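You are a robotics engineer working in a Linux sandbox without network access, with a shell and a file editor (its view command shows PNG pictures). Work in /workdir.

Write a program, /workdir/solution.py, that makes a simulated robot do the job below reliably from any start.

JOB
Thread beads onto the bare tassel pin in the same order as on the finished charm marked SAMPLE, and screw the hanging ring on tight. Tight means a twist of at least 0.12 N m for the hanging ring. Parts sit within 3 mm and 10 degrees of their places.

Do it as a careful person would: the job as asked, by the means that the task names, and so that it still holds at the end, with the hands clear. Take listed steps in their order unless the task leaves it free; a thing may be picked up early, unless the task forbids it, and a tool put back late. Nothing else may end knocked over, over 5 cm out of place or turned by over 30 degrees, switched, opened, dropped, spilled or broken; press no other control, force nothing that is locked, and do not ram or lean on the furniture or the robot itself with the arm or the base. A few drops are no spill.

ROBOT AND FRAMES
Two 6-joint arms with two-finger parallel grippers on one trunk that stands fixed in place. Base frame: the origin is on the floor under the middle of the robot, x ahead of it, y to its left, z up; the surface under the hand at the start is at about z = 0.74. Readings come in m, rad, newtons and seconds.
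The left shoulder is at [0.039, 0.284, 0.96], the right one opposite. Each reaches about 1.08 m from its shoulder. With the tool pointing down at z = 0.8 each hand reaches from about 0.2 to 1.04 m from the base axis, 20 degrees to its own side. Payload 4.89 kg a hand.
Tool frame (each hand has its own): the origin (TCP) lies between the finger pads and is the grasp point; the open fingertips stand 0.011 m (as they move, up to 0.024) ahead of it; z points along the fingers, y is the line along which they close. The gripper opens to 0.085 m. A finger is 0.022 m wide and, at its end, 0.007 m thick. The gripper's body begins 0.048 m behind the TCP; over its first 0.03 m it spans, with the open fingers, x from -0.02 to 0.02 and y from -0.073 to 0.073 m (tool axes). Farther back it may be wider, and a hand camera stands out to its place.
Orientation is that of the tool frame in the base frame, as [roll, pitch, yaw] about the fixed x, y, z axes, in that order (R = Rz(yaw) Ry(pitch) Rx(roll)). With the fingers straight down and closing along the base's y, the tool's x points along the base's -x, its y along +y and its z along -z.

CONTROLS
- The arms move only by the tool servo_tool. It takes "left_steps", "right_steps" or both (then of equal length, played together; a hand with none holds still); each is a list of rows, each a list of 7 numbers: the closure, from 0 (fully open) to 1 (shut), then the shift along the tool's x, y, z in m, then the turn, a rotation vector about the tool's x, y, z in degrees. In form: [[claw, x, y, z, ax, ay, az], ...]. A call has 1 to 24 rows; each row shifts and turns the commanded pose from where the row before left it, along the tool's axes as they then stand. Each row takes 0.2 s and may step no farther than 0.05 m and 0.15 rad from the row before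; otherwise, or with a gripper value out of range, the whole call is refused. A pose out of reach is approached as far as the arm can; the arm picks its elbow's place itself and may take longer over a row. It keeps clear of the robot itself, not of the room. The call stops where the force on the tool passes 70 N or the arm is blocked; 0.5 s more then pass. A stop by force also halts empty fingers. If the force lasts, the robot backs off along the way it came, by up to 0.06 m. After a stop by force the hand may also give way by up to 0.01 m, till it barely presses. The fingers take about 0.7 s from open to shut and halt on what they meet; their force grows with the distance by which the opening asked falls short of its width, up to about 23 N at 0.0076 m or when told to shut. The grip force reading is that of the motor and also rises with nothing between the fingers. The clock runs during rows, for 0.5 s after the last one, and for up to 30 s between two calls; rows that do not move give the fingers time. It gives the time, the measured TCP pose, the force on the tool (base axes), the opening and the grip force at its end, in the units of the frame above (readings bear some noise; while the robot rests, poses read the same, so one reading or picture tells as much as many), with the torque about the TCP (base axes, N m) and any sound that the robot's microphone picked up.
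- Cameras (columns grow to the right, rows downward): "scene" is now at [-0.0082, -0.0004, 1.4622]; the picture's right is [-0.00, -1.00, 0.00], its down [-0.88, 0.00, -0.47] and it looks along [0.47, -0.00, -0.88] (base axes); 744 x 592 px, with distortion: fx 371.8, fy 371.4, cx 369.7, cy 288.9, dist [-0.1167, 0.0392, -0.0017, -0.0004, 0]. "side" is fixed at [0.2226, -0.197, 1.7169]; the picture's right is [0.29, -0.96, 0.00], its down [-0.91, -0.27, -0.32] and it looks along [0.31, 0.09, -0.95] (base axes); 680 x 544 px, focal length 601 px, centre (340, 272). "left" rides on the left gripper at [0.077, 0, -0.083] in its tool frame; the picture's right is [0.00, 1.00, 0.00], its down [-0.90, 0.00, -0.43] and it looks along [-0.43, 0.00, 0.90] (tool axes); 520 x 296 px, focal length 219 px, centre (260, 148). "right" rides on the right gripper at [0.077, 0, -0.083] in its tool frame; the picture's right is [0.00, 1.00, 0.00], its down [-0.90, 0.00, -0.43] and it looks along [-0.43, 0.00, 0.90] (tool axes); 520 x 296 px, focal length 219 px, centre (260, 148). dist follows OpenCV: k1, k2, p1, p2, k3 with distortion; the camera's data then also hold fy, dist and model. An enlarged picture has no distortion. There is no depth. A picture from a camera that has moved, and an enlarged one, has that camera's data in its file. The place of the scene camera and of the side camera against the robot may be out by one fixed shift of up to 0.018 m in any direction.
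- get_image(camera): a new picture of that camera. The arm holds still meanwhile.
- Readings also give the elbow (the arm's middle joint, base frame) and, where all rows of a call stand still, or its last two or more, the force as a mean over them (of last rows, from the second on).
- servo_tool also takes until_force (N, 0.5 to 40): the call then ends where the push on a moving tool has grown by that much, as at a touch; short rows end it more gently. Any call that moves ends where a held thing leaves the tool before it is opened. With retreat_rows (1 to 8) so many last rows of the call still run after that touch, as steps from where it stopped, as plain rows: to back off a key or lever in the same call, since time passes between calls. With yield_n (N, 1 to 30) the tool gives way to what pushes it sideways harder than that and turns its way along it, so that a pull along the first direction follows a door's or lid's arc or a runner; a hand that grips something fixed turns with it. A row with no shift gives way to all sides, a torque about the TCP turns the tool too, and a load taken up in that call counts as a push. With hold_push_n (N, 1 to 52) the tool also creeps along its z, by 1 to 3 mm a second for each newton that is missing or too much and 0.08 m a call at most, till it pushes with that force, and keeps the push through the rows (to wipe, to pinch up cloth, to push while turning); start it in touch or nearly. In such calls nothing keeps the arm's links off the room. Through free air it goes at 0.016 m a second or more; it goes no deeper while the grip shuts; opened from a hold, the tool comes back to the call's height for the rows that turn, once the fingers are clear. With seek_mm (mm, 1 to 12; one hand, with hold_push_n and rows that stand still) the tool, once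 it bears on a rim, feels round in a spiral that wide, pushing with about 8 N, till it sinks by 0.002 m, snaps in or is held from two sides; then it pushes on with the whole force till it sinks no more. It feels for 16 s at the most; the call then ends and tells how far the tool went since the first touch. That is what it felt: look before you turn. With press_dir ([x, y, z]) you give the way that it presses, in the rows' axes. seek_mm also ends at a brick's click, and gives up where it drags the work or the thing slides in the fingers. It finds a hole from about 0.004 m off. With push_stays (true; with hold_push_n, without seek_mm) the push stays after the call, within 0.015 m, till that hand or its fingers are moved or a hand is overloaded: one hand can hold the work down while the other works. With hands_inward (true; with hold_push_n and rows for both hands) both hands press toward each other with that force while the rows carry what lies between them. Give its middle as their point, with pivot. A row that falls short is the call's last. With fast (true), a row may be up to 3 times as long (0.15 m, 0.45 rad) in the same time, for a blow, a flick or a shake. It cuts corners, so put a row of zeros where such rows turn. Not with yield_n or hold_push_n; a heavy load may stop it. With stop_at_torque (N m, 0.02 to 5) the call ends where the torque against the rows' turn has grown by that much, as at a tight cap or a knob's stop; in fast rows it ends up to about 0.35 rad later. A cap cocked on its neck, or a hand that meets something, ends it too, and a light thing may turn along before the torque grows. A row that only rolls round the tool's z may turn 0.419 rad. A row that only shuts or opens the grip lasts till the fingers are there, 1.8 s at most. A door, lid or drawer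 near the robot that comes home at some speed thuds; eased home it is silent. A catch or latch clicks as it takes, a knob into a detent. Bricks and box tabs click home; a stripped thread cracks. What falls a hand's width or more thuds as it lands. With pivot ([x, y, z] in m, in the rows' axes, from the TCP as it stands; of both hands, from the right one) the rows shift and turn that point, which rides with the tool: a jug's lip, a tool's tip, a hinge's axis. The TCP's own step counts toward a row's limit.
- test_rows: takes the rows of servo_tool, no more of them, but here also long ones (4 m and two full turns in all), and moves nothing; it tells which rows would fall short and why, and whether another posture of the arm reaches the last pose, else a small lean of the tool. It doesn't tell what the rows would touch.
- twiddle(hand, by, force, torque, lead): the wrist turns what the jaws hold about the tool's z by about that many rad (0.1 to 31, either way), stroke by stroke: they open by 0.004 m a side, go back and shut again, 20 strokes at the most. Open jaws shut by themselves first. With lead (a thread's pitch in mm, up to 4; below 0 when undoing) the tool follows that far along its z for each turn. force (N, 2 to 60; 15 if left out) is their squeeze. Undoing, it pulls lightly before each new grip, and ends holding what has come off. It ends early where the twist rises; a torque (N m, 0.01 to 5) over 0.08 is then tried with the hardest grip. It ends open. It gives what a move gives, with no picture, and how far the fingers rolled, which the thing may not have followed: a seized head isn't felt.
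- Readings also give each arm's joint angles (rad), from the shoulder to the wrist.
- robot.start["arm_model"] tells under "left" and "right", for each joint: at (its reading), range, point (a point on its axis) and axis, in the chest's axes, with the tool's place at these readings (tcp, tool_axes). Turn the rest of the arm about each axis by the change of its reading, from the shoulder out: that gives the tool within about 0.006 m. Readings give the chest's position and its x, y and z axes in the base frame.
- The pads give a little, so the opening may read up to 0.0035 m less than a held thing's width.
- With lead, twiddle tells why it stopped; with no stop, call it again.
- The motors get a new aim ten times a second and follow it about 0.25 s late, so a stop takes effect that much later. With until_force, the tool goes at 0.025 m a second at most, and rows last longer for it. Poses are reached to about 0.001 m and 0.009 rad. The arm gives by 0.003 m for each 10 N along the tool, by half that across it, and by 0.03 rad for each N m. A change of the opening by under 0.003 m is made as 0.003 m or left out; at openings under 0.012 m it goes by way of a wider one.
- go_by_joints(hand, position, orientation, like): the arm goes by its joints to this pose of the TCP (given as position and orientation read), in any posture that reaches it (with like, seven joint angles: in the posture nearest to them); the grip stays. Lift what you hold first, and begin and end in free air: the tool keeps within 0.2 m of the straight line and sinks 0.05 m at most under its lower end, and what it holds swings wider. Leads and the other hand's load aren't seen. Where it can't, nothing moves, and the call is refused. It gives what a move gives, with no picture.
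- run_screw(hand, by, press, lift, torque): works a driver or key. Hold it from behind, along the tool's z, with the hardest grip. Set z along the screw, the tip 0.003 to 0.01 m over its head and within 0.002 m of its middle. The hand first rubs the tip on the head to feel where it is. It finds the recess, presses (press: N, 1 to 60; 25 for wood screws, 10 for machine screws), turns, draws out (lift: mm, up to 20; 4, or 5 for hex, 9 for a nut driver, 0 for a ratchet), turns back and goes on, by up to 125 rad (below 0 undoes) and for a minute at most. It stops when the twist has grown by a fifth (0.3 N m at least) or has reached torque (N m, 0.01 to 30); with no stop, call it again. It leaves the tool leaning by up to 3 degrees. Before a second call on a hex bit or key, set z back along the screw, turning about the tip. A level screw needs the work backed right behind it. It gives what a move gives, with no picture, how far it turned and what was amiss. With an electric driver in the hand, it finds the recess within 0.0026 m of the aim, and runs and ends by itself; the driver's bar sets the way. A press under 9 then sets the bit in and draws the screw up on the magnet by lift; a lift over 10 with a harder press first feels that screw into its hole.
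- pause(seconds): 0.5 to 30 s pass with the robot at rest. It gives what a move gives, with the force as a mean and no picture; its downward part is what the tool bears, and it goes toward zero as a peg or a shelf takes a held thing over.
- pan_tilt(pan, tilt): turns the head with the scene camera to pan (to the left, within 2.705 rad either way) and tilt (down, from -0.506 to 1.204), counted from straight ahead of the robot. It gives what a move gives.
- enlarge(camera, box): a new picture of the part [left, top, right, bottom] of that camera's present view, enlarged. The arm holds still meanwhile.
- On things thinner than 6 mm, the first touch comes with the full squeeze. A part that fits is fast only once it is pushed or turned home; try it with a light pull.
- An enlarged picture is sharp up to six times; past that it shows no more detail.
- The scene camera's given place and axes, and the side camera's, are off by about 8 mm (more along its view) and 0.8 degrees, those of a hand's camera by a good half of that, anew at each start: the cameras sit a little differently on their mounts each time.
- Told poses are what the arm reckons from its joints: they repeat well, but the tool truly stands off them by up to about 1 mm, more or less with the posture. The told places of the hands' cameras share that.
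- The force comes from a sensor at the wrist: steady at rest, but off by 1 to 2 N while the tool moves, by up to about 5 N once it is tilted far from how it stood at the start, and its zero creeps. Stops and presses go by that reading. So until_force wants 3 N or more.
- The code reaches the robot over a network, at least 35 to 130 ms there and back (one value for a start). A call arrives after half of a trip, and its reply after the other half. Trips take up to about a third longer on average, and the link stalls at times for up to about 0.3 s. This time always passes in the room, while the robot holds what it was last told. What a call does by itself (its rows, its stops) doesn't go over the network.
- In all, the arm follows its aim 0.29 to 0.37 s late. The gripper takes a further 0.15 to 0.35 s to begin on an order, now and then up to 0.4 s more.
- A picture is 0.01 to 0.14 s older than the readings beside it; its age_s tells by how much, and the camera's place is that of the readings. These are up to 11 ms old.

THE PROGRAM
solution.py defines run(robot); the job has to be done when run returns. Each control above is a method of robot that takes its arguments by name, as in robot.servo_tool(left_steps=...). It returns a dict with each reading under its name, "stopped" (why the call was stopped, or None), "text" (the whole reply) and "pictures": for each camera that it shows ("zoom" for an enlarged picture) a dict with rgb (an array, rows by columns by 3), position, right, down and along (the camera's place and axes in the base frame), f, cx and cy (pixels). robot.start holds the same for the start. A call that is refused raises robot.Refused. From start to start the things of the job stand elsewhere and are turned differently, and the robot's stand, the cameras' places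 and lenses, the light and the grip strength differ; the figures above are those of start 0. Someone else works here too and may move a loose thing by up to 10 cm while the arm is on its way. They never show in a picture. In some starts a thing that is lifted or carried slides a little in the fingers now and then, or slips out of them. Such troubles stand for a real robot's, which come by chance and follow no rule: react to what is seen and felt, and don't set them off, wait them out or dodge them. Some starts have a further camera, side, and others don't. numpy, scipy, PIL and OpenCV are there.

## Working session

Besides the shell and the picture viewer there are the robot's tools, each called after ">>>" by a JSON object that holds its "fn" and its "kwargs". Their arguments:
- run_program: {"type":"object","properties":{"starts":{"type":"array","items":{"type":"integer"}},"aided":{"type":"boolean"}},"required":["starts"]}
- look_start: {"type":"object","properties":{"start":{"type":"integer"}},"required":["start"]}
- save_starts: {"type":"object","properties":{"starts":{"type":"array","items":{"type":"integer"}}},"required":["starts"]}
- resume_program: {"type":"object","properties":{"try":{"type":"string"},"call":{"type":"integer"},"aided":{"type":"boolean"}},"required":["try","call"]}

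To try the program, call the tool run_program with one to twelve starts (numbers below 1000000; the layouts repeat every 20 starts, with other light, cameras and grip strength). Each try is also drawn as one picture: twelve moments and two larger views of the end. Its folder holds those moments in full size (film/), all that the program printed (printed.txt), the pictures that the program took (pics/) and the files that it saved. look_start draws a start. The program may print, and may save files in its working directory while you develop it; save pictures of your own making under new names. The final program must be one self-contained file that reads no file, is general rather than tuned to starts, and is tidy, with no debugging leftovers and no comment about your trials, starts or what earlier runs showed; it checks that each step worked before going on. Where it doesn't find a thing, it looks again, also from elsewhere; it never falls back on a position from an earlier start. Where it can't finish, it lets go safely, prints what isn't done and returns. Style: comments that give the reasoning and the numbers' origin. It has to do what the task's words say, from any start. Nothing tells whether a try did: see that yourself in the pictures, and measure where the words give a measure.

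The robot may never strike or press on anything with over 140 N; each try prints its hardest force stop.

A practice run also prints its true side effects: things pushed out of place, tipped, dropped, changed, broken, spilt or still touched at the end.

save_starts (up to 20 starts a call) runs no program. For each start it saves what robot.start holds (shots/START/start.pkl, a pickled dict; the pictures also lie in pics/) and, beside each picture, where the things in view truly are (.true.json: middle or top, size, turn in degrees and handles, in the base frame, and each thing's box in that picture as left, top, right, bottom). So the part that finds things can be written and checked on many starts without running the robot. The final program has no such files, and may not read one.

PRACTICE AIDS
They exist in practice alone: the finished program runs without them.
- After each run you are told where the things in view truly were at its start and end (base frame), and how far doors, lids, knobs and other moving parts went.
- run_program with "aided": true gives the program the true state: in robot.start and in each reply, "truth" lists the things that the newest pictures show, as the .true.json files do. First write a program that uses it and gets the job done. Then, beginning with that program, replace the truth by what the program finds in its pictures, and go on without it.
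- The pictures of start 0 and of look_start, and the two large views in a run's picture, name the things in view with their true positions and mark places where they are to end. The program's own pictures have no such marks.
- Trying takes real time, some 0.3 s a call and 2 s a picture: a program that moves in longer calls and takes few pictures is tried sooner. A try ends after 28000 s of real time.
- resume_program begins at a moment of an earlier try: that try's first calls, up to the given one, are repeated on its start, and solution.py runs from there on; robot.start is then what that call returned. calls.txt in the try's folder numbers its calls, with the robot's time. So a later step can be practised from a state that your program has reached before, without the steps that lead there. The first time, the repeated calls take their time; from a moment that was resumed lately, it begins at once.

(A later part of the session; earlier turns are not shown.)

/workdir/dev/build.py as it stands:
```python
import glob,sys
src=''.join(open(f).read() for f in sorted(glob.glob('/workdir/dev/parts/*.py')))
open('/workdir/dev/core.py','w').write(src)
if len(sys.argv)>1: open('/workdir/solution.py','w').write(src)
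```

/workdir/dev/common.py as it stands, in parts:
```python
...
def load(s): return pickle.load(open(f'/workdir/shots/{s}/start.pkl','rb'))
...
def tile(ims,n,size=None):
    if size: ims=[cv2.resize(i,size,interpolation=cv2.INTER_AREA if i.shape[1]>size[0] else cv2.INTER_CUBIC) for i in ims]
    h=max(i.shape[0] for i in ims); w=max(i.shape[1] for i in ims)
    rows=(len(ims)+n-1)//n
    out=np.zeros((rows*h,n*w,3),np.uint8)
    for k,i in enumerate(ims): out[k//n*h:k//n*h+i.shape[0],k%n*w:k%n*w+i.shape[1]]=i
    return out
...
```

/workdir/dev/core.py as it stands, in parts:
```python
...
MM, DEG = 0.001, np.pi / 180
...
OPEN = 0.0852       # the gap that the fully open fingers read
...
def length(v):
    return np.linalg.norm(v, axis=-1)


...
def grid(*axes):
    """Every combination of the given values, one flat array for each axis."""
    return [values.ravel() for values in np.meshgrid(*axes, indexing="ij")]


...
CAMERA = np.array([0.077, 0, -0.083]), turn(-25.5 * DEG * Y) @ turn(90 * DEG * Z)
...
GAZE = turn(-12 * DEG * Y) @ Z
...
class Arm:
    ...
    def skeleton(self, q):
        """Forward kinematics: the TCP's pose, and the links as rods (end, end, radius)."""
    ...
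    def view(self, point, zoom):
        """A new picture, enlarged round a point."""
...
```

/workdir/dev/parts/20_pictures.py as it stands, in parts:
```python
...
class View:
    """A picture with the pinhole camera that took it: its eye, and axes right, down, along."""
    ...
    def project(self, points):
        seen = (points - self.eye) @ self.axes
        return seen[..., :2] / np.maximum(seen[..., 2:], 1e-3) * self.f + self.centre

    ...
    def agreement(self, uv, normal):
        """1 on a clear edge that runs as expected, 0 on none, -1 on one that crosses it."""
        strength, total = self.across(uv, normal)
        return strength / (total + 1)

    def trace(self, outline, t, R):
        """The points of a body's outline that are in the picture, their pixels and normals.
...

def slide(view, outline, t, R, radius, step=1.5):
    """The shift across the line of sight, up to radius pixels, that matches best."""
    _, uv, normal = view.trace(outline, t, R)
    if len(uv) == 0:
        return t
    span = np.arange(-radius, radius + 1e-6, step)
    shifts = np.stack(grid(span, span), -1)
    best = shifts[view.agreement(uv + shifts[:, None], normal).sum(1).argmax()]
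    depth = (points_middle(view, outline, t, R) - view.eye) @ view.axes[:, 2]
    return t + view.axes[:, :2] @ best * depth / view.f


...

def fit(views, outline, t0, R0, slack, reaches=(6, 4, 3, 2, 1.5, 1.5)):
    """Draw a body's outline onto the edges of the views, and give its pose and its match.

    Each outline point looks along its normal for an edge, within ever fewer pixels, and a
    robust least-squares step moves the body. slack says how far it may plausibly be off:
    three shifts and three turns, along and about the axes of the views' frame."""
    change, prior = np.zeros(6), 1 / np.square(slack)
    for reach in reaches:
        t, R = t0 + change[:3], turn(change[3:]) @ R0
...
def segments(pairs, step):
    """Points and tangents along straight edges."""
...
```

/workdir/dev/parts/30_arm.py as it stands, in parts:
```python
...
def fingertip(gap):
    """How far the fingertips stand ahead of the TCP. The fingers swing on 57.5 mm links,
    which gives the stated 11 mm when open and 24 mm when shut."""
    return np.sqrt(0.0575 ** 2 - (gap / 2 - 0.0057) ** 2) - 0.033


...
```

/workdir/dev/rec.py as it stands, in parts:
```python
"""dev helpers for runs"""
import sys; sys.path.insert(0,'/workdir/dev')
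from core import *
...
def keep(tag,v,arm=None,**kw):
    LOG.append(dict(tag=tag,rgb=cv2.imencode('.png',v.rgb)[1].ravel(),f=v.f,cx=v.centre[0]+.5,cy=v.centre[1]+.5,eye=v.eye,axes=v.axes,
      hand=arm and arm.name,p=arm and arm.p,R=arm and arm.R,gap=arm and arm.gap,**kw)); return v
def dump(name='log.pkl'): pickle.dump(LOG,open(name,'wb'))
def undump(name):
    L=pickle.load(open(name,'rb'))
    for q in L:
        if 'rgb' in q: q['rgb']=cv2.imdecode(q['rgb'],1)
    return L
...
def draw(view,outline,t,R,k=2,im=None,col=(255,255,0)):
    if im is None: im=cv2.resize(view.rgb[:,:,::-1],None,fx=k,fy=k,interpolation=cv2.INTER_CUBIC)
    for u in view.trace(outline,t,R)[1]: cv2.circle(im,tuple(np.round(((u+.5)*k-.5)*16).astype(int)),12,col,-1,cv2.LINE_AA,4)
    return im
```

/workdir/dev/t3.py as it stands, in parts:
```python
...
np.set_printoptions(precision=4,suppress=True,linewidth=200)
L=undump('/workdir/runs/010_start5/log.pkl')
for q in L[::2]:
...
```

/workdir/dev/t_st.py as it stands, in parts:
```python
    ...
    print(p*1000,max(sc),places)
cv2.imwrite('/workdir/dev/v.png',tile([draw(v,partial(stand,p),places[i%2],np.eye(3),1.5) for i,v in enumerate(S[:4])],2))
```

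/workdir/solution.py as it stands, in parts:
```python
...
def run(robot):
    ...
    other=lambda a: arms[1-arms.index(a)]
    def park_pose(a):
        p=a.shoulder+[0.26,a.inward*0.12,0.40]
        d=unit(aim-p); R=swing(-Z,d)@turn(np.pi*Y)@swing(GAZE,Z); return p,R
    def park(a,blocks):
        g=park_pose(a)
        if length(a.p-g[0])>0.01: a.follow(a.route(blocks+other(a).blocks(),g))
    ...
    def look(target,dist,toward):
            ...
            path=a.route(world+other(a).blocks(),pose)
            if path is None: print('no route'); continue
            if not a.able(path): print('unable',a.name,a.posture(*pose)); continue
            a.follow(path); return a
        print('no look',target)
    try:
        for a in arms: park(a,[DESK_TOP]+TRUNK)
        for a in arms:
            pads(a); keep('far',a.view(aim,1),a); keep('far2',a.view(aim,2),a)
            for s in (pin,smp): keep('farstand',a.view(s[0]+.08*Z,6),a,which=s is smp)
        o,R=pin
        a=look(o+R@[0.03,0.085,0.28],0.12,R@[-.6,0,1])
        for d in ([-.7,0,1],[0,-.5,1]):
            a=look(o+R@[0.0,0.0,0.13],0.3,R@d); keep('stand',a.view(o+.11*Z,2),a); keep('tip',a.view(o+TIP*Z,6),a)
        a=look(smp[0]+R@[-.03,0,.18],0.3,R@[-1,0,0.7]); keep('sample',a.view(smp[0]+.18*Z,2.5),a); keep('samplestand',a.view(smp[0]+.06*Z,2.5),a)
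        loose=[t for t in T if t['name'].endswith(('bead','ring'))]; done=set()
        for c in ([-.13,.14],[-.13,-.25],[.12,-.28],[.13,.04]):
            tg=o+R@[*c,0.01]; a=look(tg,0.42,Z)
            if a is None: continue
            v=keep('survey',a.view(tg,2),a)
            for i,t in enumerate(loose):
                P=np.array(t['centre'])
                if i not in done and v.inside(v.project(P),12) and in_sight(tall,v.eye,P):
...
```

View /workdir/runs/012_start20/film.png

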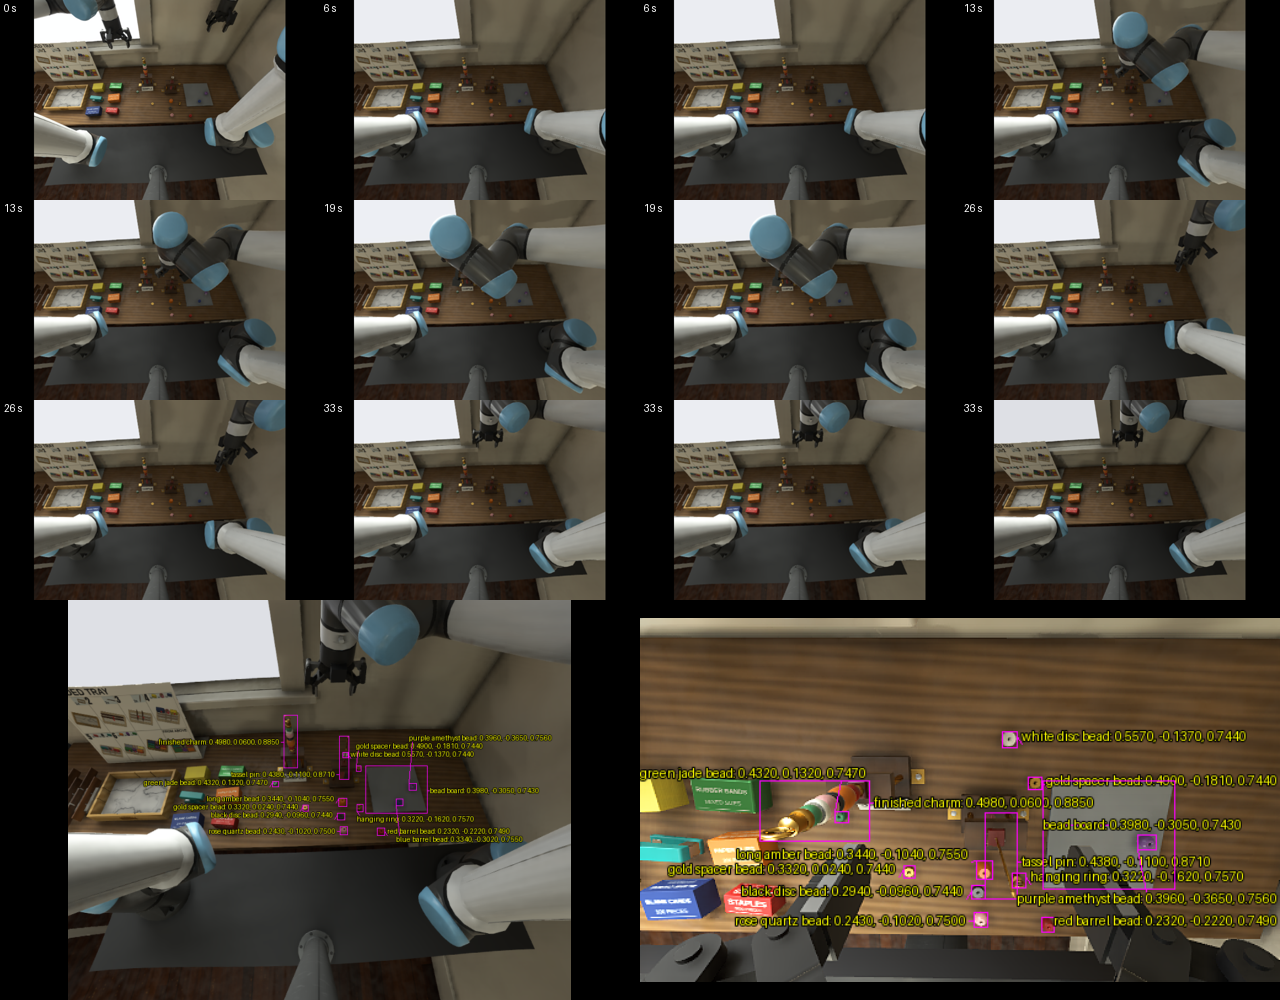

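```bash
cd /workdir; cat > dev/sh.py <<'E'
import sys; sys.path.insert(0,'/workdir/dev')
from rec import *; from common import tile
run,n,w=sys.argv[1],int(sys.argv[2]),int(sys.argv[3]); tags=sys.argv[4:]
import glob
ims=[]
for r in sorted(glob.glob('/workdir/runs/'+run)):
  for i,q in enumerate(undump(r+'/log.pkl')):
    if 'rgb' in q and (not tags or q['tag'] in tags or str(i) in tags):
        im=cv2.resize(q['rgb'][:,:,::-1],(w,w*296//520),interpolation=cv2.INTER_AREA if w<520 else cv2.INTER_CUBIC); cv2.putText(im,f"{i} {q['tag']}",(3,12),0,.45,(0,255,0)); ims.append(im)
cv2.imwrite('/workdir/dev/v.png',tile(ims,n))
E
python dev/sh.py 012_start20 5 390
```

```text
(no output)
```

View /workdir/dev/v.png

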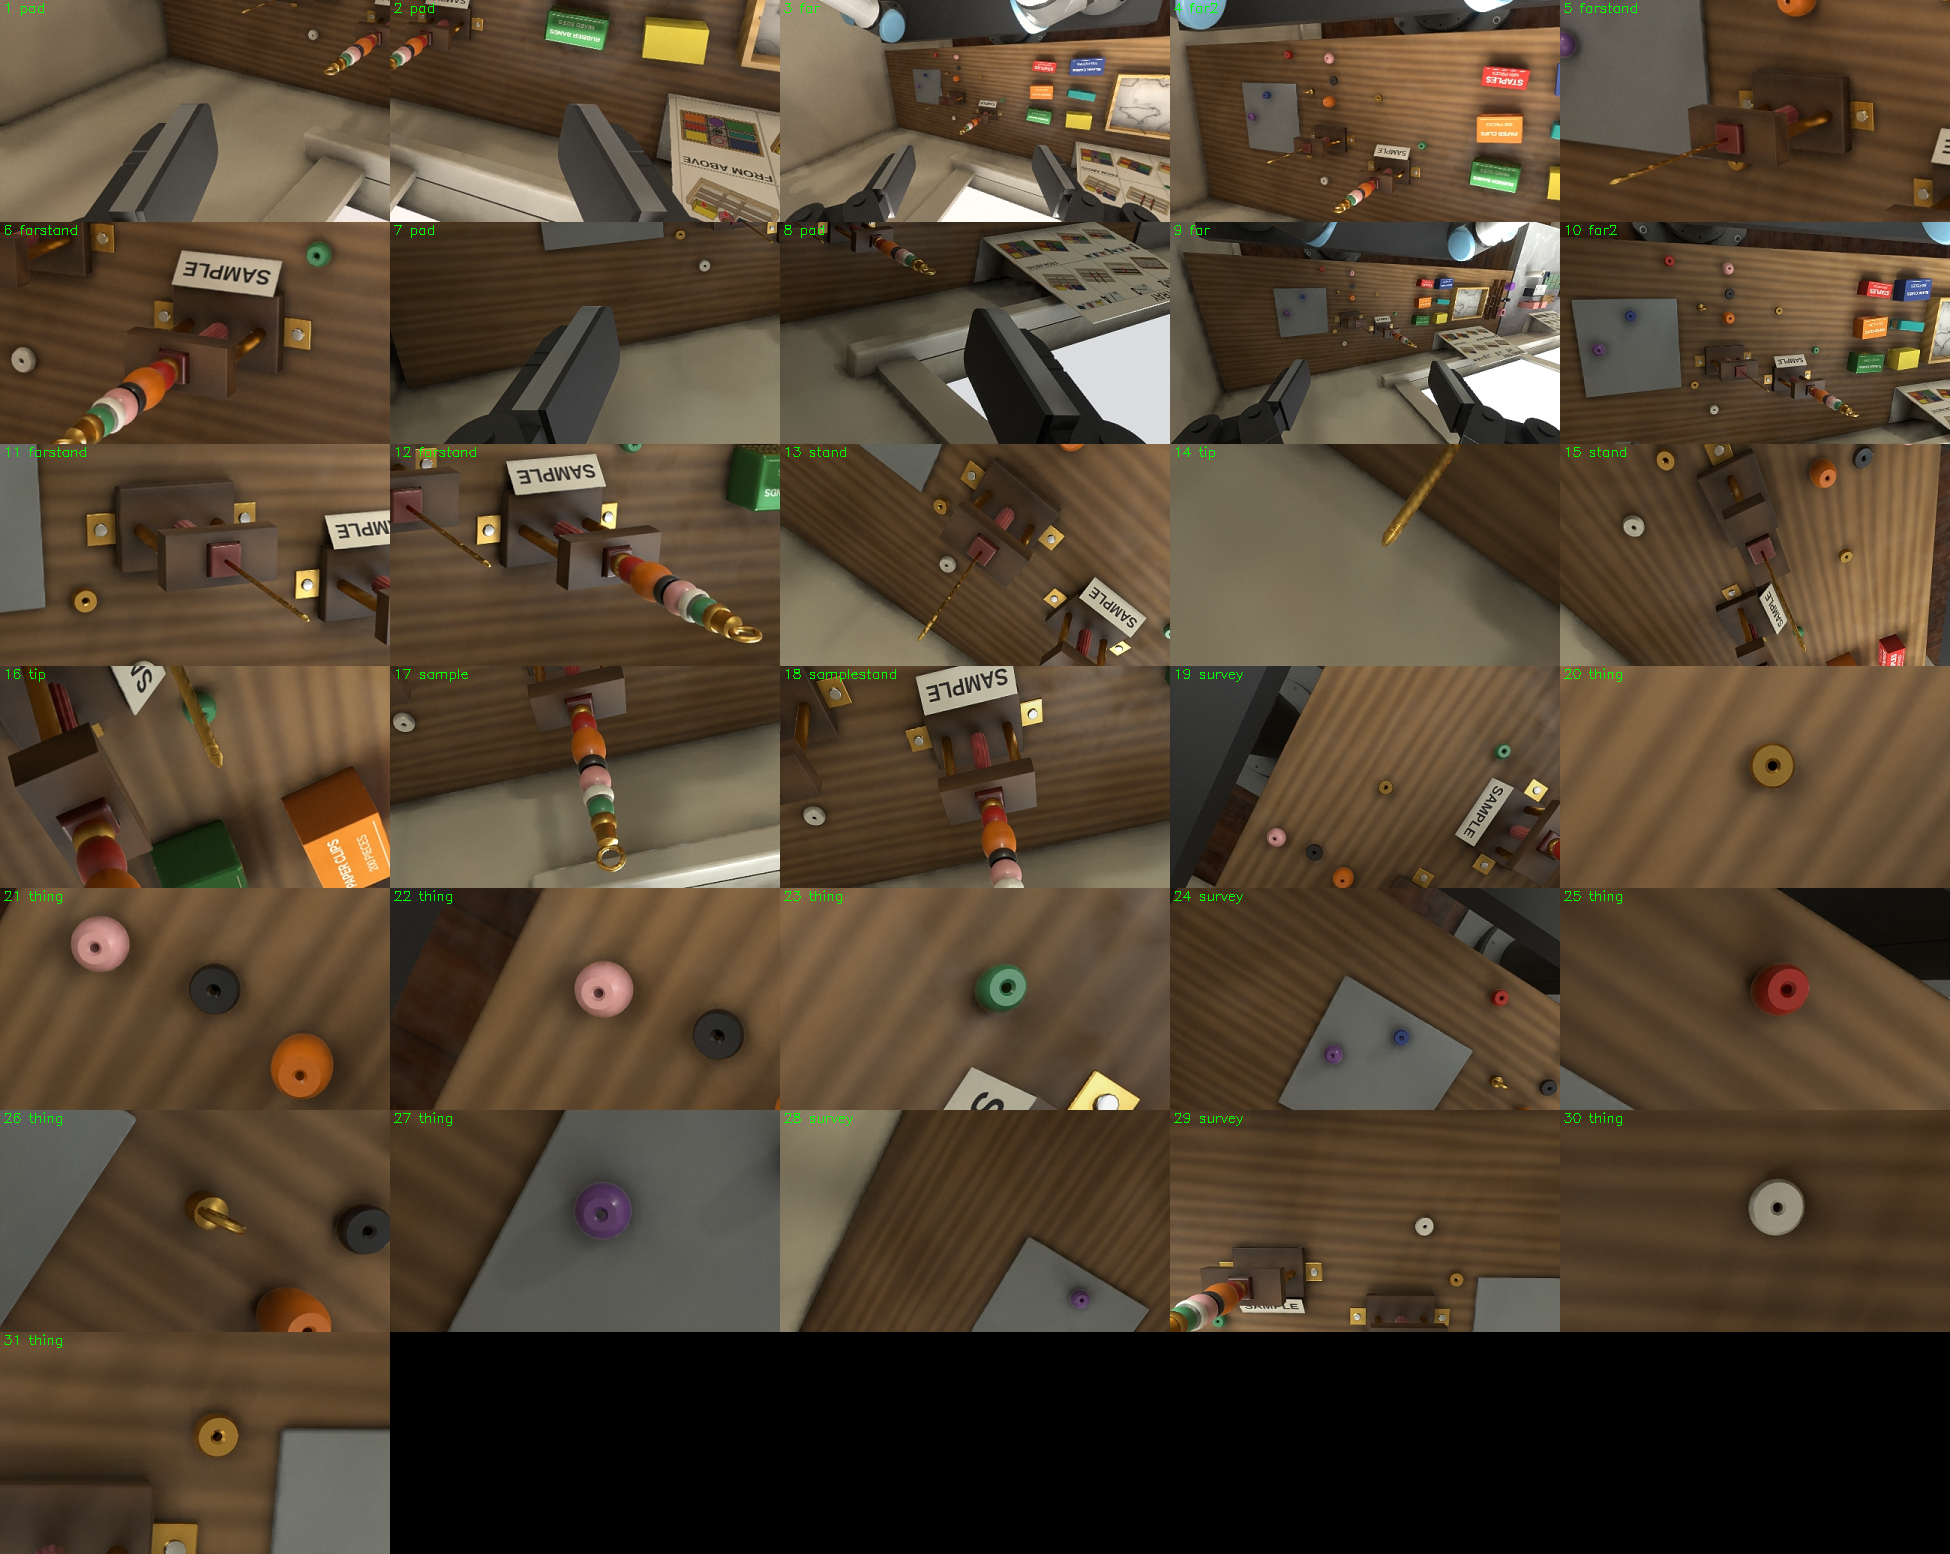

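```bash
cd /workdir; python - <<'E'
s=open('solution.py').read()
a=s.index("    def park_pose(a):"); b=s.index("    def park(a,blocks):")
s=s[:a]+"    def park_pose(a): return a.skeleton(np.array([0,-0.45,1.35,0.2,0,0]))[:2]\n"+s[b:]
s=s.replace("""keep('far',a.view(aim,1),a); keep('far2',a.view(aim,2),a)
""","""keep('far',a.view(aim,1),a)
            for s in (-1,1): keep('far2',a.view(a.p+a.R@(CAMERA[0]+GAZE+[0,0.58*s,0]),2),a)
""")
s=s.replace("        a=look(o+R@[0.03,0.085,0.28],0.12,R@[-.6,0,1])\n","")
s=s.replace("a=look(smp[0]+R@[-.03,0,.18],0.3,R@[-1,0,0.7]);","a=look(smp[0]+R@[-.03,0,.18],0.3,R@[-1,0,0.7]);")
open('solution.py','w').write(s)
E
```

```text
(no output)
```

>>> {"fn": "run_program", "kwargs": {"starts": [21,22,23,24,27,28,30,32,34,38], "aided": true}}

```text
start 21: the program ran to its end; ended at 39 s after 51 calls; force stops 0; side effects: none; picture: runs/013_start21/film.png
truly, at the start (base frame, m): gold spacer bead middle [0.488, -0.288, 0.744], turned -83.0 degrees; red barrel bead middle [0.503, -0.236, 0.749], turned 68.0 degrees; long amber bead middle [0.592, -0.397, 0.755], turned 22.0 degrees; black disc bead middle [0.601, -0.098, 0.744], turned -92.0 degrees; rose quartz bead middle [0.748, 0.002, 0.75], turned 92.0 degrees; white disc bead middle [0.759, -0.061, 0.744], turned -18.0 degrees; green jade bead middle [0.648, 0.049, 0.747], turned -152.0 degrees; gold spacer bead middle [0.56, -0.084, 0.744], turned 160.0 degrees; hanging ring middle [0.688, -0.396, 0.757], turned -29.0 degrees; finished charm middle [0.748, 0.11, 0.885], turned -90.0 degrees; purple amethyst bead middle [0.646, -0.315, 0.756], turned 90.0 degrees; blue barrel bead middle [0.584, -0.252, 0.755], turned 90.0 degrees; tassel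 pin middle [0.688, -0.06, 0.871], turned -90.0 degrees; bead board middle [0.648, -0.255, 0.743], turned -90.0 degrees; staple box middle [0.533, 0.34, 0.759], turned -95.0 degrees; paper clip box middle [0.628, 0.34, 0.76], turned -86.0 degrees
truly, at the end (base frame, m): gold spacer bead middle [0.488, -0.288, 0.744], turned -83.0 degrees; red barrel bead middle [0.503, -0.236, 0.749], turned 68.0 degrees; long amber bead middle [0.592, -0.397, 0.755], turned 22.0 degrees; black disc bead middle [0.601, -0.098, 0.744], turned -92.0 degrees; rose quartz bead middle [0.748, 0.002, 0.75], turned 92.0 degrees; white disc bead middle [0.759, -0.061, 0.744], turned -18.0 degrees; green jade bead middle [0.648, 0.049, 0.747], turned -152.0 degrees; gold spacer bead middle [0.56, -0.084, 0.744], turned 160.0 degrees; hanging ring middle [0.688, -0.396, 0.757], turned -29.0 degrees; finished charm middle [0.748, 0.11, 0.885], turned -90.0 degrees; tassel pin middle [0.688, -0.06, 0.871], turned -90.0 degrees; bead board middle [0.648, -0.255, 0.743], turned -90.0 degrees; blue barrel bead middle [0.584, -0.252, 0.755], turned 90.0 degrees; purple amethyst bead middle [0.646, -0.315, 0.756], turned 90.0 degrees
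seen 11 11

start 22: the program ran to its end; ended at 33 s after 49 calls; force stops 0; side effects: none; picture: runs/013_start22/film.png
truly, at the start (base frame, m): gold spacer bead middle [0.625, 0.035, 0.744], turned -53.0 degrees; red barrel bead middle [0.436, -0.201, 0.749], turned -178.0 degrees; long amber bead middle [0.766, -0.349, 0.755], turned -77.0 degrees; black disc bead middle [0.485, -0.369, 0.744], turned -38.0 degrees; rose quartz bead middle [0.592, -0.144, 0.756], turned 175.0 degrees; white disc bead middle [0.707, -0.426, 0.744], turned 124.0 degrees; green jade bead middle [0.453, 0.104, 0.747], turned -121.0 degrees; gold spacer bead middle [0.547, -0.02, 0.744], turned -1.0 degrees; hanging ring middle [0.472, -0.087, 0.757], turned 2.0 degrees; finished charm middle [0.698, 0.11, 0.885], turned -90.0 degrees; tassel pin middle [0.638, -0.06, 0.871], turned -90.0 degrees; blue barrel bead middle [0.566, -0.226, 0.755], turned 87.0 degrees; purple amethyst bead middle [0.625, -0.292, 0.756], turned 87.0 degrees; paper clip box middle [0.578, 0.34, 0.76], turned -86.0 degrees; staple box middle [0.483, 0.34, 0.759], turned -95.0 degrees; bead board middle [0.63, -0.232, 0.743], turned -93.0 degrees
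truly, at the end (base frame, m): gold spacer bead middle [0.625, 0.035, 0.744], turned -53.0 degrees; red barrel bead middle [0.436, -0.201, 0.749], turned -178.0 degrees; long amber bead middle [0.766, -0.349, 0.755], turned -77.0 degrees; black disc bead middle [0.485, -0.369, 0.744], turned -38.0 degrees; rose quartz bead middle [0.592, -0.144, 0.756], turned 175.0 degrees; white disc bead middle [0.707, -0.426, 0.744], turned 124.0 degrees; green jade bead middle [0.453, 0.104, 0.747], turned -121.0 degrees; gold spacer bead middle [0.547, -0.02, 0.744], turned -1.0 degrees; hanging ring middle [0.472, -0.087, 0.757], turned 2.0 degrees; finished charm middle [0.698, 0.11, 0.885], turned -90.0 degrees; tassel pin middle [0.638, -0.06, 0.871], turned -90.0 degrees; bead board middle [0.63, -0.232, 0.743], turned -93.0 degrees; blue barrel bead middle [0.566, -0.226, 0.755], turned 87.0 degrees; purple amethyst bead middle [0.625, -0.292, 0.756], turned 87.0 degrees
seen 9 11

start 23: the program ran to its end; ended at 32 s after 48 calls; force stops 0; side effects: none; picture: runs/013_start23/film.png
truly, at the start (base frame, m): gold spacer bead middle [0.966, -0.012, 0.744], turned -39.0 degrees; red barrel bead middle [0.813, 0.05, 0.749], turned -55.0 degrees; long amber bead middle [0.723, 0.246, 0.755], turned -135.0 degrees; black disc bead middle [1.034, 0.236, 0.75], turned 146.0 degrees; rose quartz bead middle [0.766, 0.146, 0.75], turned 53.0 degrees; white disc bead middle [0.664, 0.356, 0.744], turned -162.0 degrees; green jade bead middle [0.717, 0.31, 0.747], turned 119.0 degrees; gold spacer bead middle [0.654, 0.274, 0.744], turned 55.0 degrees; hanging ring middle [0.871, 0.085, 0.757], turned -14.0 degrees; finished charm middle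 [0.734, 0.465, 0.885], turned -45.0 degrees; staple box middle [0.419, 0.476, 0.759], turned -50.0 degrees; paper clip box middle [0.486, 0.543, 0.76], turned -41.0 degrees; tassel pin middle [0.812, 0.303, 0.871], turned -45.0 degrees; rubber band tin middle [0.554, 0.61, 0.761], turned -48.0 degrees; blank card box middle [0.327, 0.568, 0.76], turned -42.0 degrees; mini stapler middle [0.395, 0.635, 0.763], turned -51.0 degrees
truly, at the end (base frame, m): gold spacer bead middle [0.966, -0.012, 0.744], turned -39.0 degrees; red barrel bead middle [0.813, 0.05, 0.749], turned -55.0 degrees; long amber bead middle [0.723, 0.246, 0.755], turned -135.0 degrees; black disc bead middle [1.034, 0.236, 0.75], turned 146.0 degrees; rose quartz bead middle [0.766, 0.146, 0.75], turned 53.0 degrees; white disc bead middle [0.664, 0.356, 0.744], turned -162.0 degrees; green jade bead middle [0.717, 0.31, 0.747], turned 119.0 degrees; gold spacer bead middle [0.654, 0.274, 0.744], turned 55.0 degrees; hanging ring middle [0.871, 0.085, 0.757], turned -14.0 degrees; finished charm middle [0.734, 0.465, 0.885], turned -45.0 degrees; tassel pin middle [0.812, 0.303, 0.871], turned -45.0 degrees; bead board middle [1.005, 0.16, 0.743], turned -26.0 degrees; blue barrel bead middle [0.974, 0.104, 0.755], turned 154.0 degrees; purple amethyst bead middle [1.058, 0.132, 0.756], turned 154.0 degrees
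seen 8 9

start 24: the program ran to its end; ended at 35 s after 51 calls; force stops 0; side effects: none; picture: runs/013_start24/film.png
truly, at the start (base frame, m): gold spacer bead middle [0.64, -0.245, 0.75], turned 11.0 degrees; red barrel bead middle [0.525, -0.399, 0.749], turned -15.0 degrees; long amber bead middle [0.625, 0.024, 0.755], turned -156.0 degrees; black disc bead middle [0.698, -0.16, 0.748], turned 92.0 degrees; rose quartz bead middle [0.765, -0.162, 0.75], turned -173.0 degrees; white disc bead middle [0.497, -0.273, 0.748], turned -87.0 degrees; green jade bead middle [0.487, -0.008, 0.747], turned -179.0 degrees; gold spacer bead middle [0.742, -0.039, 0.744], turned -9.0 degrees; hanging ring middle [0.538, 0.113, 0.757], turned 65.0 degrees; finished charm middle [0.748, 0.11, 0.885], turned -90.0 degrees; tassel pin middle [0.688, -0.06, 0.871], turned -90.0 degrees; paper clip box middle [0.628, 0.34, 0.76], turned -86.0 degrees; staple box middle [0.533, 0.34, 0.759], turned -95.0 degrees; rubber band tin middle [0.723, 0.34, 0.761], turned -93.0 degrees; purple amethyst bead middle [0.598, -0.317, 0.756], turned 92.0 degrees; blue barrel bead middle [0.534, -0.256, 0.755], turned 92.0 degrees
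truly, at the end (base frame, m): gold spacer bead middle [0.64, -0.245, 0.75], turned 11.0 degrees; red barrel bead middle [0.525, -0.399, 0.749], turned -15.0 degrees; long amber bead middle [0.625, 0.024, 0.755], turned -156.0 degrees; black disc bead middle [0.698, -0.16, 0.748], turned 92.0 degrees; rose quartz bead middle [0.765, -0.162, 0.75], turned -173.0 degrees; white disc bead middle [0.497, -0.273, 0.748], turned -87.0 degrees; green jade bead middle [0.487, -0.008, 0.747], turned -179.0 degrees; gold spacer bead middle [0.742, -0.039, 0.744], turned -9.0 degrees; hanging ring middle [0.538, 0.113, 0.757], turned 65.0 degrees; finished charm middle [0.748, 0.11, 0.885], turned -90.0 degrees; tassel pin middle [0.688, -0.06, 0.871], turned -90.0 degrees; bead board middle [0.598, -0.256, 0.743], turned -88.0 degrees
seen 11 11

start 27: the program ran to its end; ended at 33 s after 51 calls; force stops 0; side effects: none; picture: runs/013_start27/film.png
truly, at the start (base frame, m): gold spacer bead middle [0.619, 0.001, 0.744], turned -43.0 degrees; red barrel bead middle [0.678, -0.145, 0.75], turned -174.0 degrees; long amber bead middle [0.806, -0.174, 0.755], turned 20.0 degrees; black disc bead middle [0.652, 0.05, 0.744], turned -10.0 degrees; rose quartz bead middle [0.629, -0.245, 0.756], turned -123.0 degrees; white disc bead middle [0.601, -0.174, 0.75], turned -29.0 degrees; green jade bead middle [0.556, 0.114, 0.747], turned 135.0 degrees; gold spacer bead middle [0.538, 0.008, 0.744], turned -145.0 degrees; hanging ring middle [0.609, -0.093, 0.757], turned 149.0 degrees; finished charm middle [0.748, 0.11, 0.885], turned -90.0 degrees; purple amethyst bead middle [0.609, -0.315, 0.756], turned 88.0 degrees; blue barrel bead middle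 [0.549, -0.25, 0.755], turned 88.0 degrees; bead board middle [0.613, -0.254, 0.743], turned -92.0 degrees; tassel pin middle [0.688, -0.06, 0.871], turned -90.0 degrees; paper clip box middle [0.628, 0.34, 0.76], turned -86.0 degrees; staple box middle [0.533, 0.34, 0.759], turned -95.0 degrees
truly, at the end (base frame, m): gold spacer bead middle [0.619, 0.001, 0.744], turned -43.0 degrees; red barrel bead middle [0.678, -0.145, 0.75], turned -174.0 degrees; long amber bead middle [0.806, -0.174, 0.755], turned 20.0 degrees; black disc bead middle [0.652, 0.05, 0.744], turned -10.0 degrees; rose quartz bead middle [0.629, -0.245, 0.756], turned -123.0 degrees; white disc bead middle [0.601, -0.174, 0.75], turned -29.0 degrees; green jade bead middle [0.556, 0.114, 0.747], turned 135.0 degrees; gold spacer bead middle [0.538, 0.008, 0.744], turned -145.0 degrees; hanging ring middle [0.609, -0.093, 0.757], turned 149.0 degrees; finished charm middle [0.748, 0.11, 0.885], turned -90.0 degrees; tassel pin middle [0.688, -0.06, 0.871], turned -90.0 degrees; bead board middle [0.613, -0.254, 0.743], turned -92.0 degrees; blue barrel bead middle [0.549, -0.25, 0.755], turned 88.0 degrees
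seen 11 11

start 28: the program ran to its end; ended at 30 s after 51 calls; force stops 0; side effects: none; picture: runs/013_start28/film.png
truly, at the start (base frame, m): gold spacer bead middle [0.597, -0.058, 0.744], turned -10.0 degrees; red barrel bead middle [0.649, -0.17, 0.749], turned -48.0 degrees; long amber bead middle [0.456, 0.004, 0.752], turned -91.0 degrees; black disc bead middle [0.524, -0.189, 0.75], turned -35.0 degrees; rose quartz bead middle [0.421, -0.391, 0.75], turned -4.0 degrees; white disc bead middle [0.574, -0.383, 0.744], turned -23.0 degrees; green jade bead middle [0.353, 0.102, 0.747], turned -14.0 degrees; gold spacer bead middle [0.573, -0.01, 0.744], turned 145.0 degrees; hanging ring middle [0.42, 0.038, 0.757], turned 13.0 degrees; finished charm middle [0.548, 0.11, 0.885], turned -90.0 degrees; tassel pin middle [0.488, -0.06, 0.871], turned -90.0 degrees; purple amethyst bead middle [0.439, -0.299, 0.756], turned 89.0 degrees; bead board middle [0.443, -0.239, 0.743], turned -91.0 degrees; rubber band tin middle [0.523, 0.34, 0.761], turned -93.0 degrees; blue barrel bead middle [0.379, -0.235, 0.755], turned 89.0 degrees; paper clip box middle [0.428, 0.34, 0.76], turned -86.0 degrees
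truly, at the end (base frame, m): gold spacer bead middle [0.597, -0.058, 0.744], turned -10.0 degrees; red barrel bead middle [0.649, -0.17, 0.749], turned -48.0 degrees; long amber bead middle [0.456, 0.004, 0.752], turned -91.0 degrees; black disc bead middle [0.524, -0.189, 0.75], turned -35.0 degrees; rose quartz bead middle [0.421, -0.391, 0.75], turned -4.0 degrees; white disc bead middle [0.574, -0.383, 0.744], turned -23.0 degrees; green jade bead middle [0.353, 0.102, 0.747], turned -14.0 degrees; gold spacer bead middle [0.573, -0.01, 0.744], turned 145.0 degrees; hanging ring middle [0.42, 0.038, 0.757], turned 13.0 degrees; finished charm middle [0.548, 0.11, 0.885], turned -90.0 degrees; tassel pin middle [0.488, -0.06, 0.871], turned -90.0 degrees; bead board middle [0.443, -0.239, 0.743], turned -91.0 degrees; blue barrel bead middle [0.379, -0.235, 0.755], turned 89.0 degrees; purple amethyst bead middle [0.439, -0.299, 0.756], turned 89.0 degrees
seen 11 11

start 30: the program ran to its end; ended at 36 s after 51 calls; force stops 0; side effects: none; picture: runs/013_start30/film.png
truly, at the start (base frame, m): gold spacer bead middle [0.509, -0.424, 0.744], turned -58.0 degrees; red barrel bead middle [0.674, -0.252, 0.75], turned 70.0 degrees; long amber bead middle [0.45, -0.108, 0.755], turned 112.0 degrees; black disc bead middle [0.447, 0.064, 0.744], turned 61.0 degrees; rose quartz bead middle [0.74, -0.332, 0.75], turned 27.0 degrees; white disc bead middle [0.399, -0.208, 0.744], turned -38.0 degrees; green jade bead middle [0.577, 0.089, 0.747], turned -42.0 degrees; gold spacer bead middle [0.696, -0.099, 0.744], turned -164.0 degrees; hanging ring middle [0.666, -0.008, 0.757], turned 79.0 degrees; finished charm middle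 [0.648, 0.11, 0.885], turned -90.0 degrees; tassel pin middle [0.588, -0.06, 0.871], turned -90.0 degrees; purple amethyst bead middle [0.557, -0.323, 0.756], turned 90.0 degrees; blue barrel bead middle [0.495, -0.26, 0.755], turned 90.0 degrees; bead board middle [0.559, -0.263, 0.743], turned -90.0 degrees; paper clip box middle [0.528, 0.34, 0.76], turned -86.0 degrees; rubber band tin middle [0.623, 0.34, 0.761], turned -93.0 degrees
truly, at the end (base frame, m): gold spacer bead middle [0.509, -0.424, 0.744], turned -58.0 degrees; red barrel bead middle [0.674, -0.252, 0.75], turned 70.0 degrees; long amber bead middle [0.45, -0.108, 0.755], turned 112.0 degrees; black disc bead middle [0.447, 0.064, 0.744], turned 61.0 degrees; rose quartz bead middle [0.74, -0.332, 0.75], turned 27.0 degrees; white disc bead middle [0.399, -0.208, 0.744], turned -38.0 degrees; green jade bead middle [0.577, 0.089, 0.747], turned -42.0 degrees; gold spacer bead middle [0.696, -0.099, 0.744], turned -164.0 degrees; hanging ring middle [0.666, -0.008, 0.757], turned 79.0 degrees; finished charm middle [0.648, 0.11, 0.885], turned -90.0 degrees; tassel pin middle [0.588, -0.06, 0.871], turned -90.0 degrees; bead board middle [0.559, -0.263, 0.743], turned -90.0 degrees; blue barrel bead middle [0.495, -0.26, 0.755], turned 90.0 degrees
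seen 11 11

start 32: the program ran to its end; ended at 36 s after 48 calls; force stops 0; side effects: none; picture: runs/013_start32/film.png
truly, at the start (base frame, m): gold spacer bead middle [0.777, 0.187, 0.744], turned 37.0 degrees; red barrel bead middle [0.707, 0.39, 0.749], turned -79.0 degrees; long amber bead middle [0.93, -0.07, 0.755], turned 124.0 degrees; black disc bead middle [0.952, 0.331, 0.744], turned -97.0 degrees; rose quartz bead middle [0.87, 0.388, 0.75], turned 52.0 degrees; white disc bead middle [0.76, 0.131, 0.744], turned -94.0 degrees; green jade bead middle [0.836, 0.221, 0.747], turned 52.0 degrees; gold spacer bead middle [0.588, 0.263, 0.744], turned -142.0 degrees; hanging ring middle [0.609, 0.325, 0.757], turned -25.0 degrees; finished charm middle [0.734, 0.465, 0.885], turned -45.0 degrees; paper clip box middle [0.486, 0.543, 0.76], turned -41.0 degrees; rubber band tin middle [0.554, 0.61, 0.761], turned -48.0 degrees; staple box middle [0.419, 0.476, 0.759], turned -50.0 degrees; tassel pin middle [0.812, 0.303, 0.871], turned -45.0 degrees
truly, at the end (base frame, m): gold spacer bead middle [0.777, 0.187, 0.744], turned 37.0 degrees; red barrel bead middle [0.707, 0.39, 0.749], turned -79.0 degrees; long amber bead middle [0.93, -0.07, 0.755], turned 124.0 degrees; black disc bead middle [0.952, 0.331, 0.744], turned -97.0 degrees; rose quartz bead middle [0.87, 0.388, 0.75], turned 52.0 degrees; white disc bead middle [0.76, 0.131, 0.744], turned -94.0 degrees; green jade bead middle [0.836, 0.221, 0.747], turned 52.0 degrees; gold spacer bead middle [0.588, 0.263, 0.744], turned -142.0 degrees; hanging ring middle [0.609, 0.325, 0.757], turned -25.0 degrees; finished charm middle [0.734, 0.465, 0.885],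 turned -45.0 degrees; tassel pin middle [0.812, 0.303, 0.871], turned -45.0 degrees; bead board middle [0.921, 0.136, 0.743], turned -45.0 degrees; blue barrel bead middle [0.874, 0.093, 0.755], turned 135.0 degrees; purple amethyst bead middle [0.963, 0.092, 0.756], turned 135.0 degrees
seen 8 9

start 34: the program ran to its end; ended at 30 s after 50 calls; force stops 0; side effects: none; picture: runs/013_start34/film.png
truly, at the start (base frame, m): gold spacer bead middle [0.493, -0.171, 0.744], turned -2.0 degrees; red barrel bead middle [0.736, -0.16, 0.749], turned 108.0 degrees; long amber bead middle [0.494, -0.415, 0.755], turned 9.0 degrees; black disc bead middle [0.726, -0.367, 0.75], turned 44.0 degrees; rose quartz bead middle [0.626, -0.245, 0.756], turned 14.0 degrees; white disc bead middle [0.533, -0.109, 0.744], turned 139.0 degrees; green jade bead middle [0.608, 0.106, 0.747], turned -22.0 degrees; gold spacer bead middle [0.589, -0.004, 0.744], turned -42.0 degrees; hanging ring middle [0.597, -0.144, 0.757], turned 44.0 degrees; finished charm middle [0.748, 0.06, 0.885], turned -90.0 degrees; blue barrel bead middle [0.603, -0.301, 0.755], turned 95.0 degrees; purple amethyst bead middle [0.67, -0.358, 0.756], turned 95.0 degrees; tassel pin middle [0.688, -0.11, 0.871], turned -90.0 degrees; bead board middle [0.667, -0.298, 0.743], turned -85.0 degrees; staple box middle [0.533, 0.29, 0.759], turned -95.0 degrees; paper clip box middle [0.628, 0.29, 0.76], turned -86.0 degrees
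truly, at the end (base frame, m): gold spacer bead middle [0.493, -0.171, 0.744], turned -2.0 degrees; red barrel bead middle [0.736, -0.16, 0.749], turned 108.0 degrees; long amber bead middle [0.494, -0.415, 0.755], turned 9.0 degrees; black disc bead middle [0.726, -0.367, 0.75], turned 44.0 degrees; rose quartz bead middle [0.626, -0.245, 0.756], turned 14.0 degrees; white disc bead middle [0.533, -0.109, 0.744], turned 139.0 degrees; green jade bead middle [0.608, 0.106, 0.747], turned -22.0 degrees; gold spacer bead middle [0.589, -0.004, 0.744], turned -42.0 degrees; hanging ring middle [0.597, -0.144, 0.757], turned 44.0 degrees; finished charm middle [0.748, 0.06, 0.885], turned -90.0 degrees; tassel pin middle [0.688, -0.11, 0.871], turned -90.0 degrees; bead board middle [0.667, -0.298, 0.743], turned -85.0 degrees; blue barrel bead middle [0.603, -0.301, 0.755], turned 95.0 degrees; purple amethyst bead middle [0.67, -0.358, 0.756], turned 95.0 degrees
seen 10 11

start 38: the program ran to its end; ended at 33 s after 50 calls; force stops 0; side effects: none; picture: runs/013_start38/film.png
truly, at the start (base frame, m): gold spacer bead middle [0.452, 0.04, 0.744], turned 16.0 degrees; red barrel bead middle [0.459, -0.467, 0.749], turned -157.0 degrees; long amber bead middle [0.572, -0.243, 0.752], turned 96.0 degrees; black disc bead middle [0.35, 0.005, 0.744], turned 41.0 degrees; rose quartz bead middle [0.572, -0.107, 0.75], turned 55.0 degrees; white disc bead middle [0.695, -0.341, 0.744], turned -98.0 degrees; green jade bead middle [0.323, -0.202, 0.747], turned 127.0 degrees; gold spacer bead middle [0.351, -0.09, 0.744], turned 134.0 degrees; hanging ring middle [0.4, -0.067, 0.757], turned -11.0 degrees; finished charm middle [0.548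, 0.06, 0.885], turned -90.0 degrees; tassel pin middle [0.488, -0.11, 0.871], turned -90.0 degrees; rubber band tin middle [0.523, 0.29, 0.761], turned -93.0 degrees; paper clip box middle [0.428, 0.29, 0.76], turned -86.0 degrees; purple amethyst bead middle [0.446, -0.366, 0.756], turned 90.0 degrees; bead board middle [0.448, -0.305, 0.743], turned -90.0 degrees; staple box middle [0.333, 0.29, 0.759], turned -95.0 degrees
truly, at the end (base frame, m): gold spacer bead middle [0.452, 0.04, 0.744], turned 16.0 degrees; red barrel bead middle [0.459, -0.467, 0.749], turned -157.0 degrees; long amber bead middle [0.572, -0.243, 0.752], turned 96.0 degrees; black disc bead middle [0.35, 0.005, 0.744], turned 41.0 degrees; rose quartz bead middle [0.572, -0.107, 0.75], turned 55.0 degrees; white disc bead middle [0.695, -0.341, 0.744], turned -98.0 degrees; green jade bead middle [0.323, -0.202, 0.747], turned 127.0 degrees; gold spacer bead middle [0.351, -0.09, 0.744], turned 134.0 degrees; hanging ring middle [0.4, -0.067, 0.757], turned -11.0 degrees; finished charm middle [0.548, 0.06, 0.885], turned -90.0 degrees; tassel pin middle [0.488, -0.11, 0.871], turned -90.0 degrees; bead board middle [0.448, -0.305, 0.743], turned -90.0 degrees; blue barrel bead middle [0.384, -0.302, 0.755], turned 90.0 degrees; purple amethyst bead middle [0.446, -0.366, 0.756], turned 90.0 degrees
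seen 10 10
```

```bash
cd /workdir; python - <<'E'
p='/workdir/dev/parts/20_pictures.py'; s=open(p).read()
a=s.index("def slide("); b=s.index("def fit(")
s=s[:a]+'''def search(views, outline, t, R, shifts):
    """The place that matches best among many near t."""
    total = np.zeros(len(shifts))
    for view in views:
        points, _, normal = view.trace(outline, t, R)
        if len(points):
            total += view.agreement(view.project(points + shifts[:, None]), normal).sum(1)
    return t + shifts[total.argmax()]


def lattice(step, *spans):
    """Shifts on a grid, out to the given vectors and their opposites."""
    counts = [np.linspace(-1, 1, 2 * int(np.ceil(length(span) / step)) + 1) for span in spans]
    return np.stack(grid(*counts), -1) @ np.array(spans)


'''+s[b:]
open(p,'w').write(s)
E
python dev/build.py; cat > dev/data.py <<'E'
import sys; sys.path.insert(0,'/workdir/dev')
from rec import *; from common import tile
import glob,os
RUNS=['/workdir/runs/012_start20']+sorted(glob.glob('/workdir/runs/013_*'))
def toolview(q,mount=CAMERA): return View(q,*mount)
def worldview(q,mount): return View(q,q['p']+q['R']@mount[0],q['R']@mount[1])
def cal(run): return pickle.load(open(run+'/cal.pkl','rb'))
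E
cat > dev/t_pad.py <<'E'
from data import *
def pad_outline(gap,p=(1.8,7.0,2.5,37.0,0.3,0.0)):
    inner,outer,short,long,face,end=np.array(p)*MM; tip=fingertip(gap); pairs=[]
    for s in (-1,1):
        a,b=s*(gap/2+inner),s*(gap/2+outer); m=s*0.0008; c=s*(gap/2+face)
        pairs+=[[(.011,a,tip-.007),(.011,a,tip-long+.001)],[(.011,b,tip-.007),(.011,b,tip-long+.001)]]
        for z in (tip-short,tip-long): pairs+=[[(.011,a+m,z),(.011,b-m,z)]]*4
    out=segments(pairs,0.001)
    return lambda eye: out
ims=[]
for run in RUNS:
    L=undump(run+'/log.pkl'); M={}
    for h in ('left','right'):
        far=[toolview(q) for q in L if q['tag']=='far' and q['hand']==h]; V=[toolview(q) for q in L if q['tag']=='pad' and q['hand']==h]
        o=pad_outline(OPEN); I=np.eye(3)
        t=search(far,o,np.zeros(3),I,lattice(1.5*MM,*(CAMERA[1].T*np.array([[.012],[.012],[.021]]))))
        t,R,s0=fit(far,o,t,I,[.01]*3+[.01]*3,(3,2,2))
        t,R,s=fit(V+far,o,t,R,[.01]*3+[.01]*3,(4,3,2,2,1.5))
        M[h]=(R.T@(CAMERA[0]-t),R.T@CAMERA[1])
        print(run[-2:],h,round(s0,2),round(s,2),(M[h][0]-CAMERA[0])@CAMERA[1]*1000,Rotation.from_matrix(CAMERA[1].T@M[h][1]).as_rotvec(degrees=True))
        ims.append(draw(V[0],o,t,R,1)[100:,150:380])
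    pickle.dump(M,open(run+'/cal.pkl','wb'))
cv2.imwrite('/workdir/dev/v.png',tile(ims,8))
E
cd dev; time python t_pad.py
```

```text
20 left 0.87 0.89 [-0.2711 -2.1456 -0.48  ] [ 0.5414  0.4076 -0.1766]
20 right 0.88 0.9 [-2.138   1.5195  1.6978] [-0.2844 -0.5275 -0.3729]
21 left 0.83 0.88 [-2.2237 -3.5295  1.7337] [-0.2309  0.2334 -0.1775]
21 right 0.88 0.91 [ 4.6057  4.1441 -5.4703] [ 0.3333 -0.114  -0.3633]
22 left 0.82 0.86 [-3.1789 -0.1057  1.6935] [-0.0805 -0.1339 -0.0679]
22 right 0.83 0.86 [-0.5559  5.7774 -7.242 ] [ 0.4839 -0.067  -0.1354]
23 left 0.72 0.71 [-2.9998 -1.8297  2.7957] [-0.2981  0.1023  0.6642]
23 right 0.91 0.91 [-1.3816 -4.6368 -5.8505] [ 0.288  -0.1189 -0.209 ]
24 left 0.82 0.85 [-5.0127 -1.6982  1.1901] [0.1005 0.2117 0.4431]
24 right 0.91 0.93 [-0.2775 -1.7944 -1.9797] [-0.1149  0.0259  0.2115]
27 left 0.69 0.71 [-3.5346  0.13    0.9152] [-0.1022 -0.0651  0.0901]
27 right 0.88 0.92 [-0.6161 -1.7618  2.9028] [0.276  0.0325 0.1885]
28 left 0.84 0.9 [2.455  0.3112 0.1769] [ 0.0052  0.9516 -0.266 ]
28 right 0.68 0.71 [0.9107 0.917  2.8065] [ 0.3551 -0.1335 -0.0147]
30 left 0.73 0.79 [-2.9562  3.9852  1.7825] [ 0.3598 -0.2406 -0.4047]
30 right 0.87 0.9 [ 0.2386 -3.5147 -8.5043] [-0.0169 -0.1255  0.5921]
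32 left 0.87 0.89 [-2.9414 -2.7732 -5.1623] [ 0.1773 -0.1682 -0.149 ]
32 right 0.94 0.95 [2.4328 3.9822 1.9129] [ 0.6185 -0.251   0.0992]
34 left 0.65 0.66 [ 1.6519 -0.1382 -3.0301] [-0.3355 -0.088   0.0246]
34 right 0.89 0.91 [-3.1919  1.6515  1.0428] [0.4251 0.1469 0.048 ]
38 left 0.84 0.87 [ -2.3206   0.1003 -11.1666] [0.4293 0.1886 0.0338]
38 right 0.87 0.89 [ 0.2713 -1.5815  7.9554] [-0.4488  0.2272  0.1304]
real	0m3.414s
user	0m3.284s
sys	0m0.411s
```

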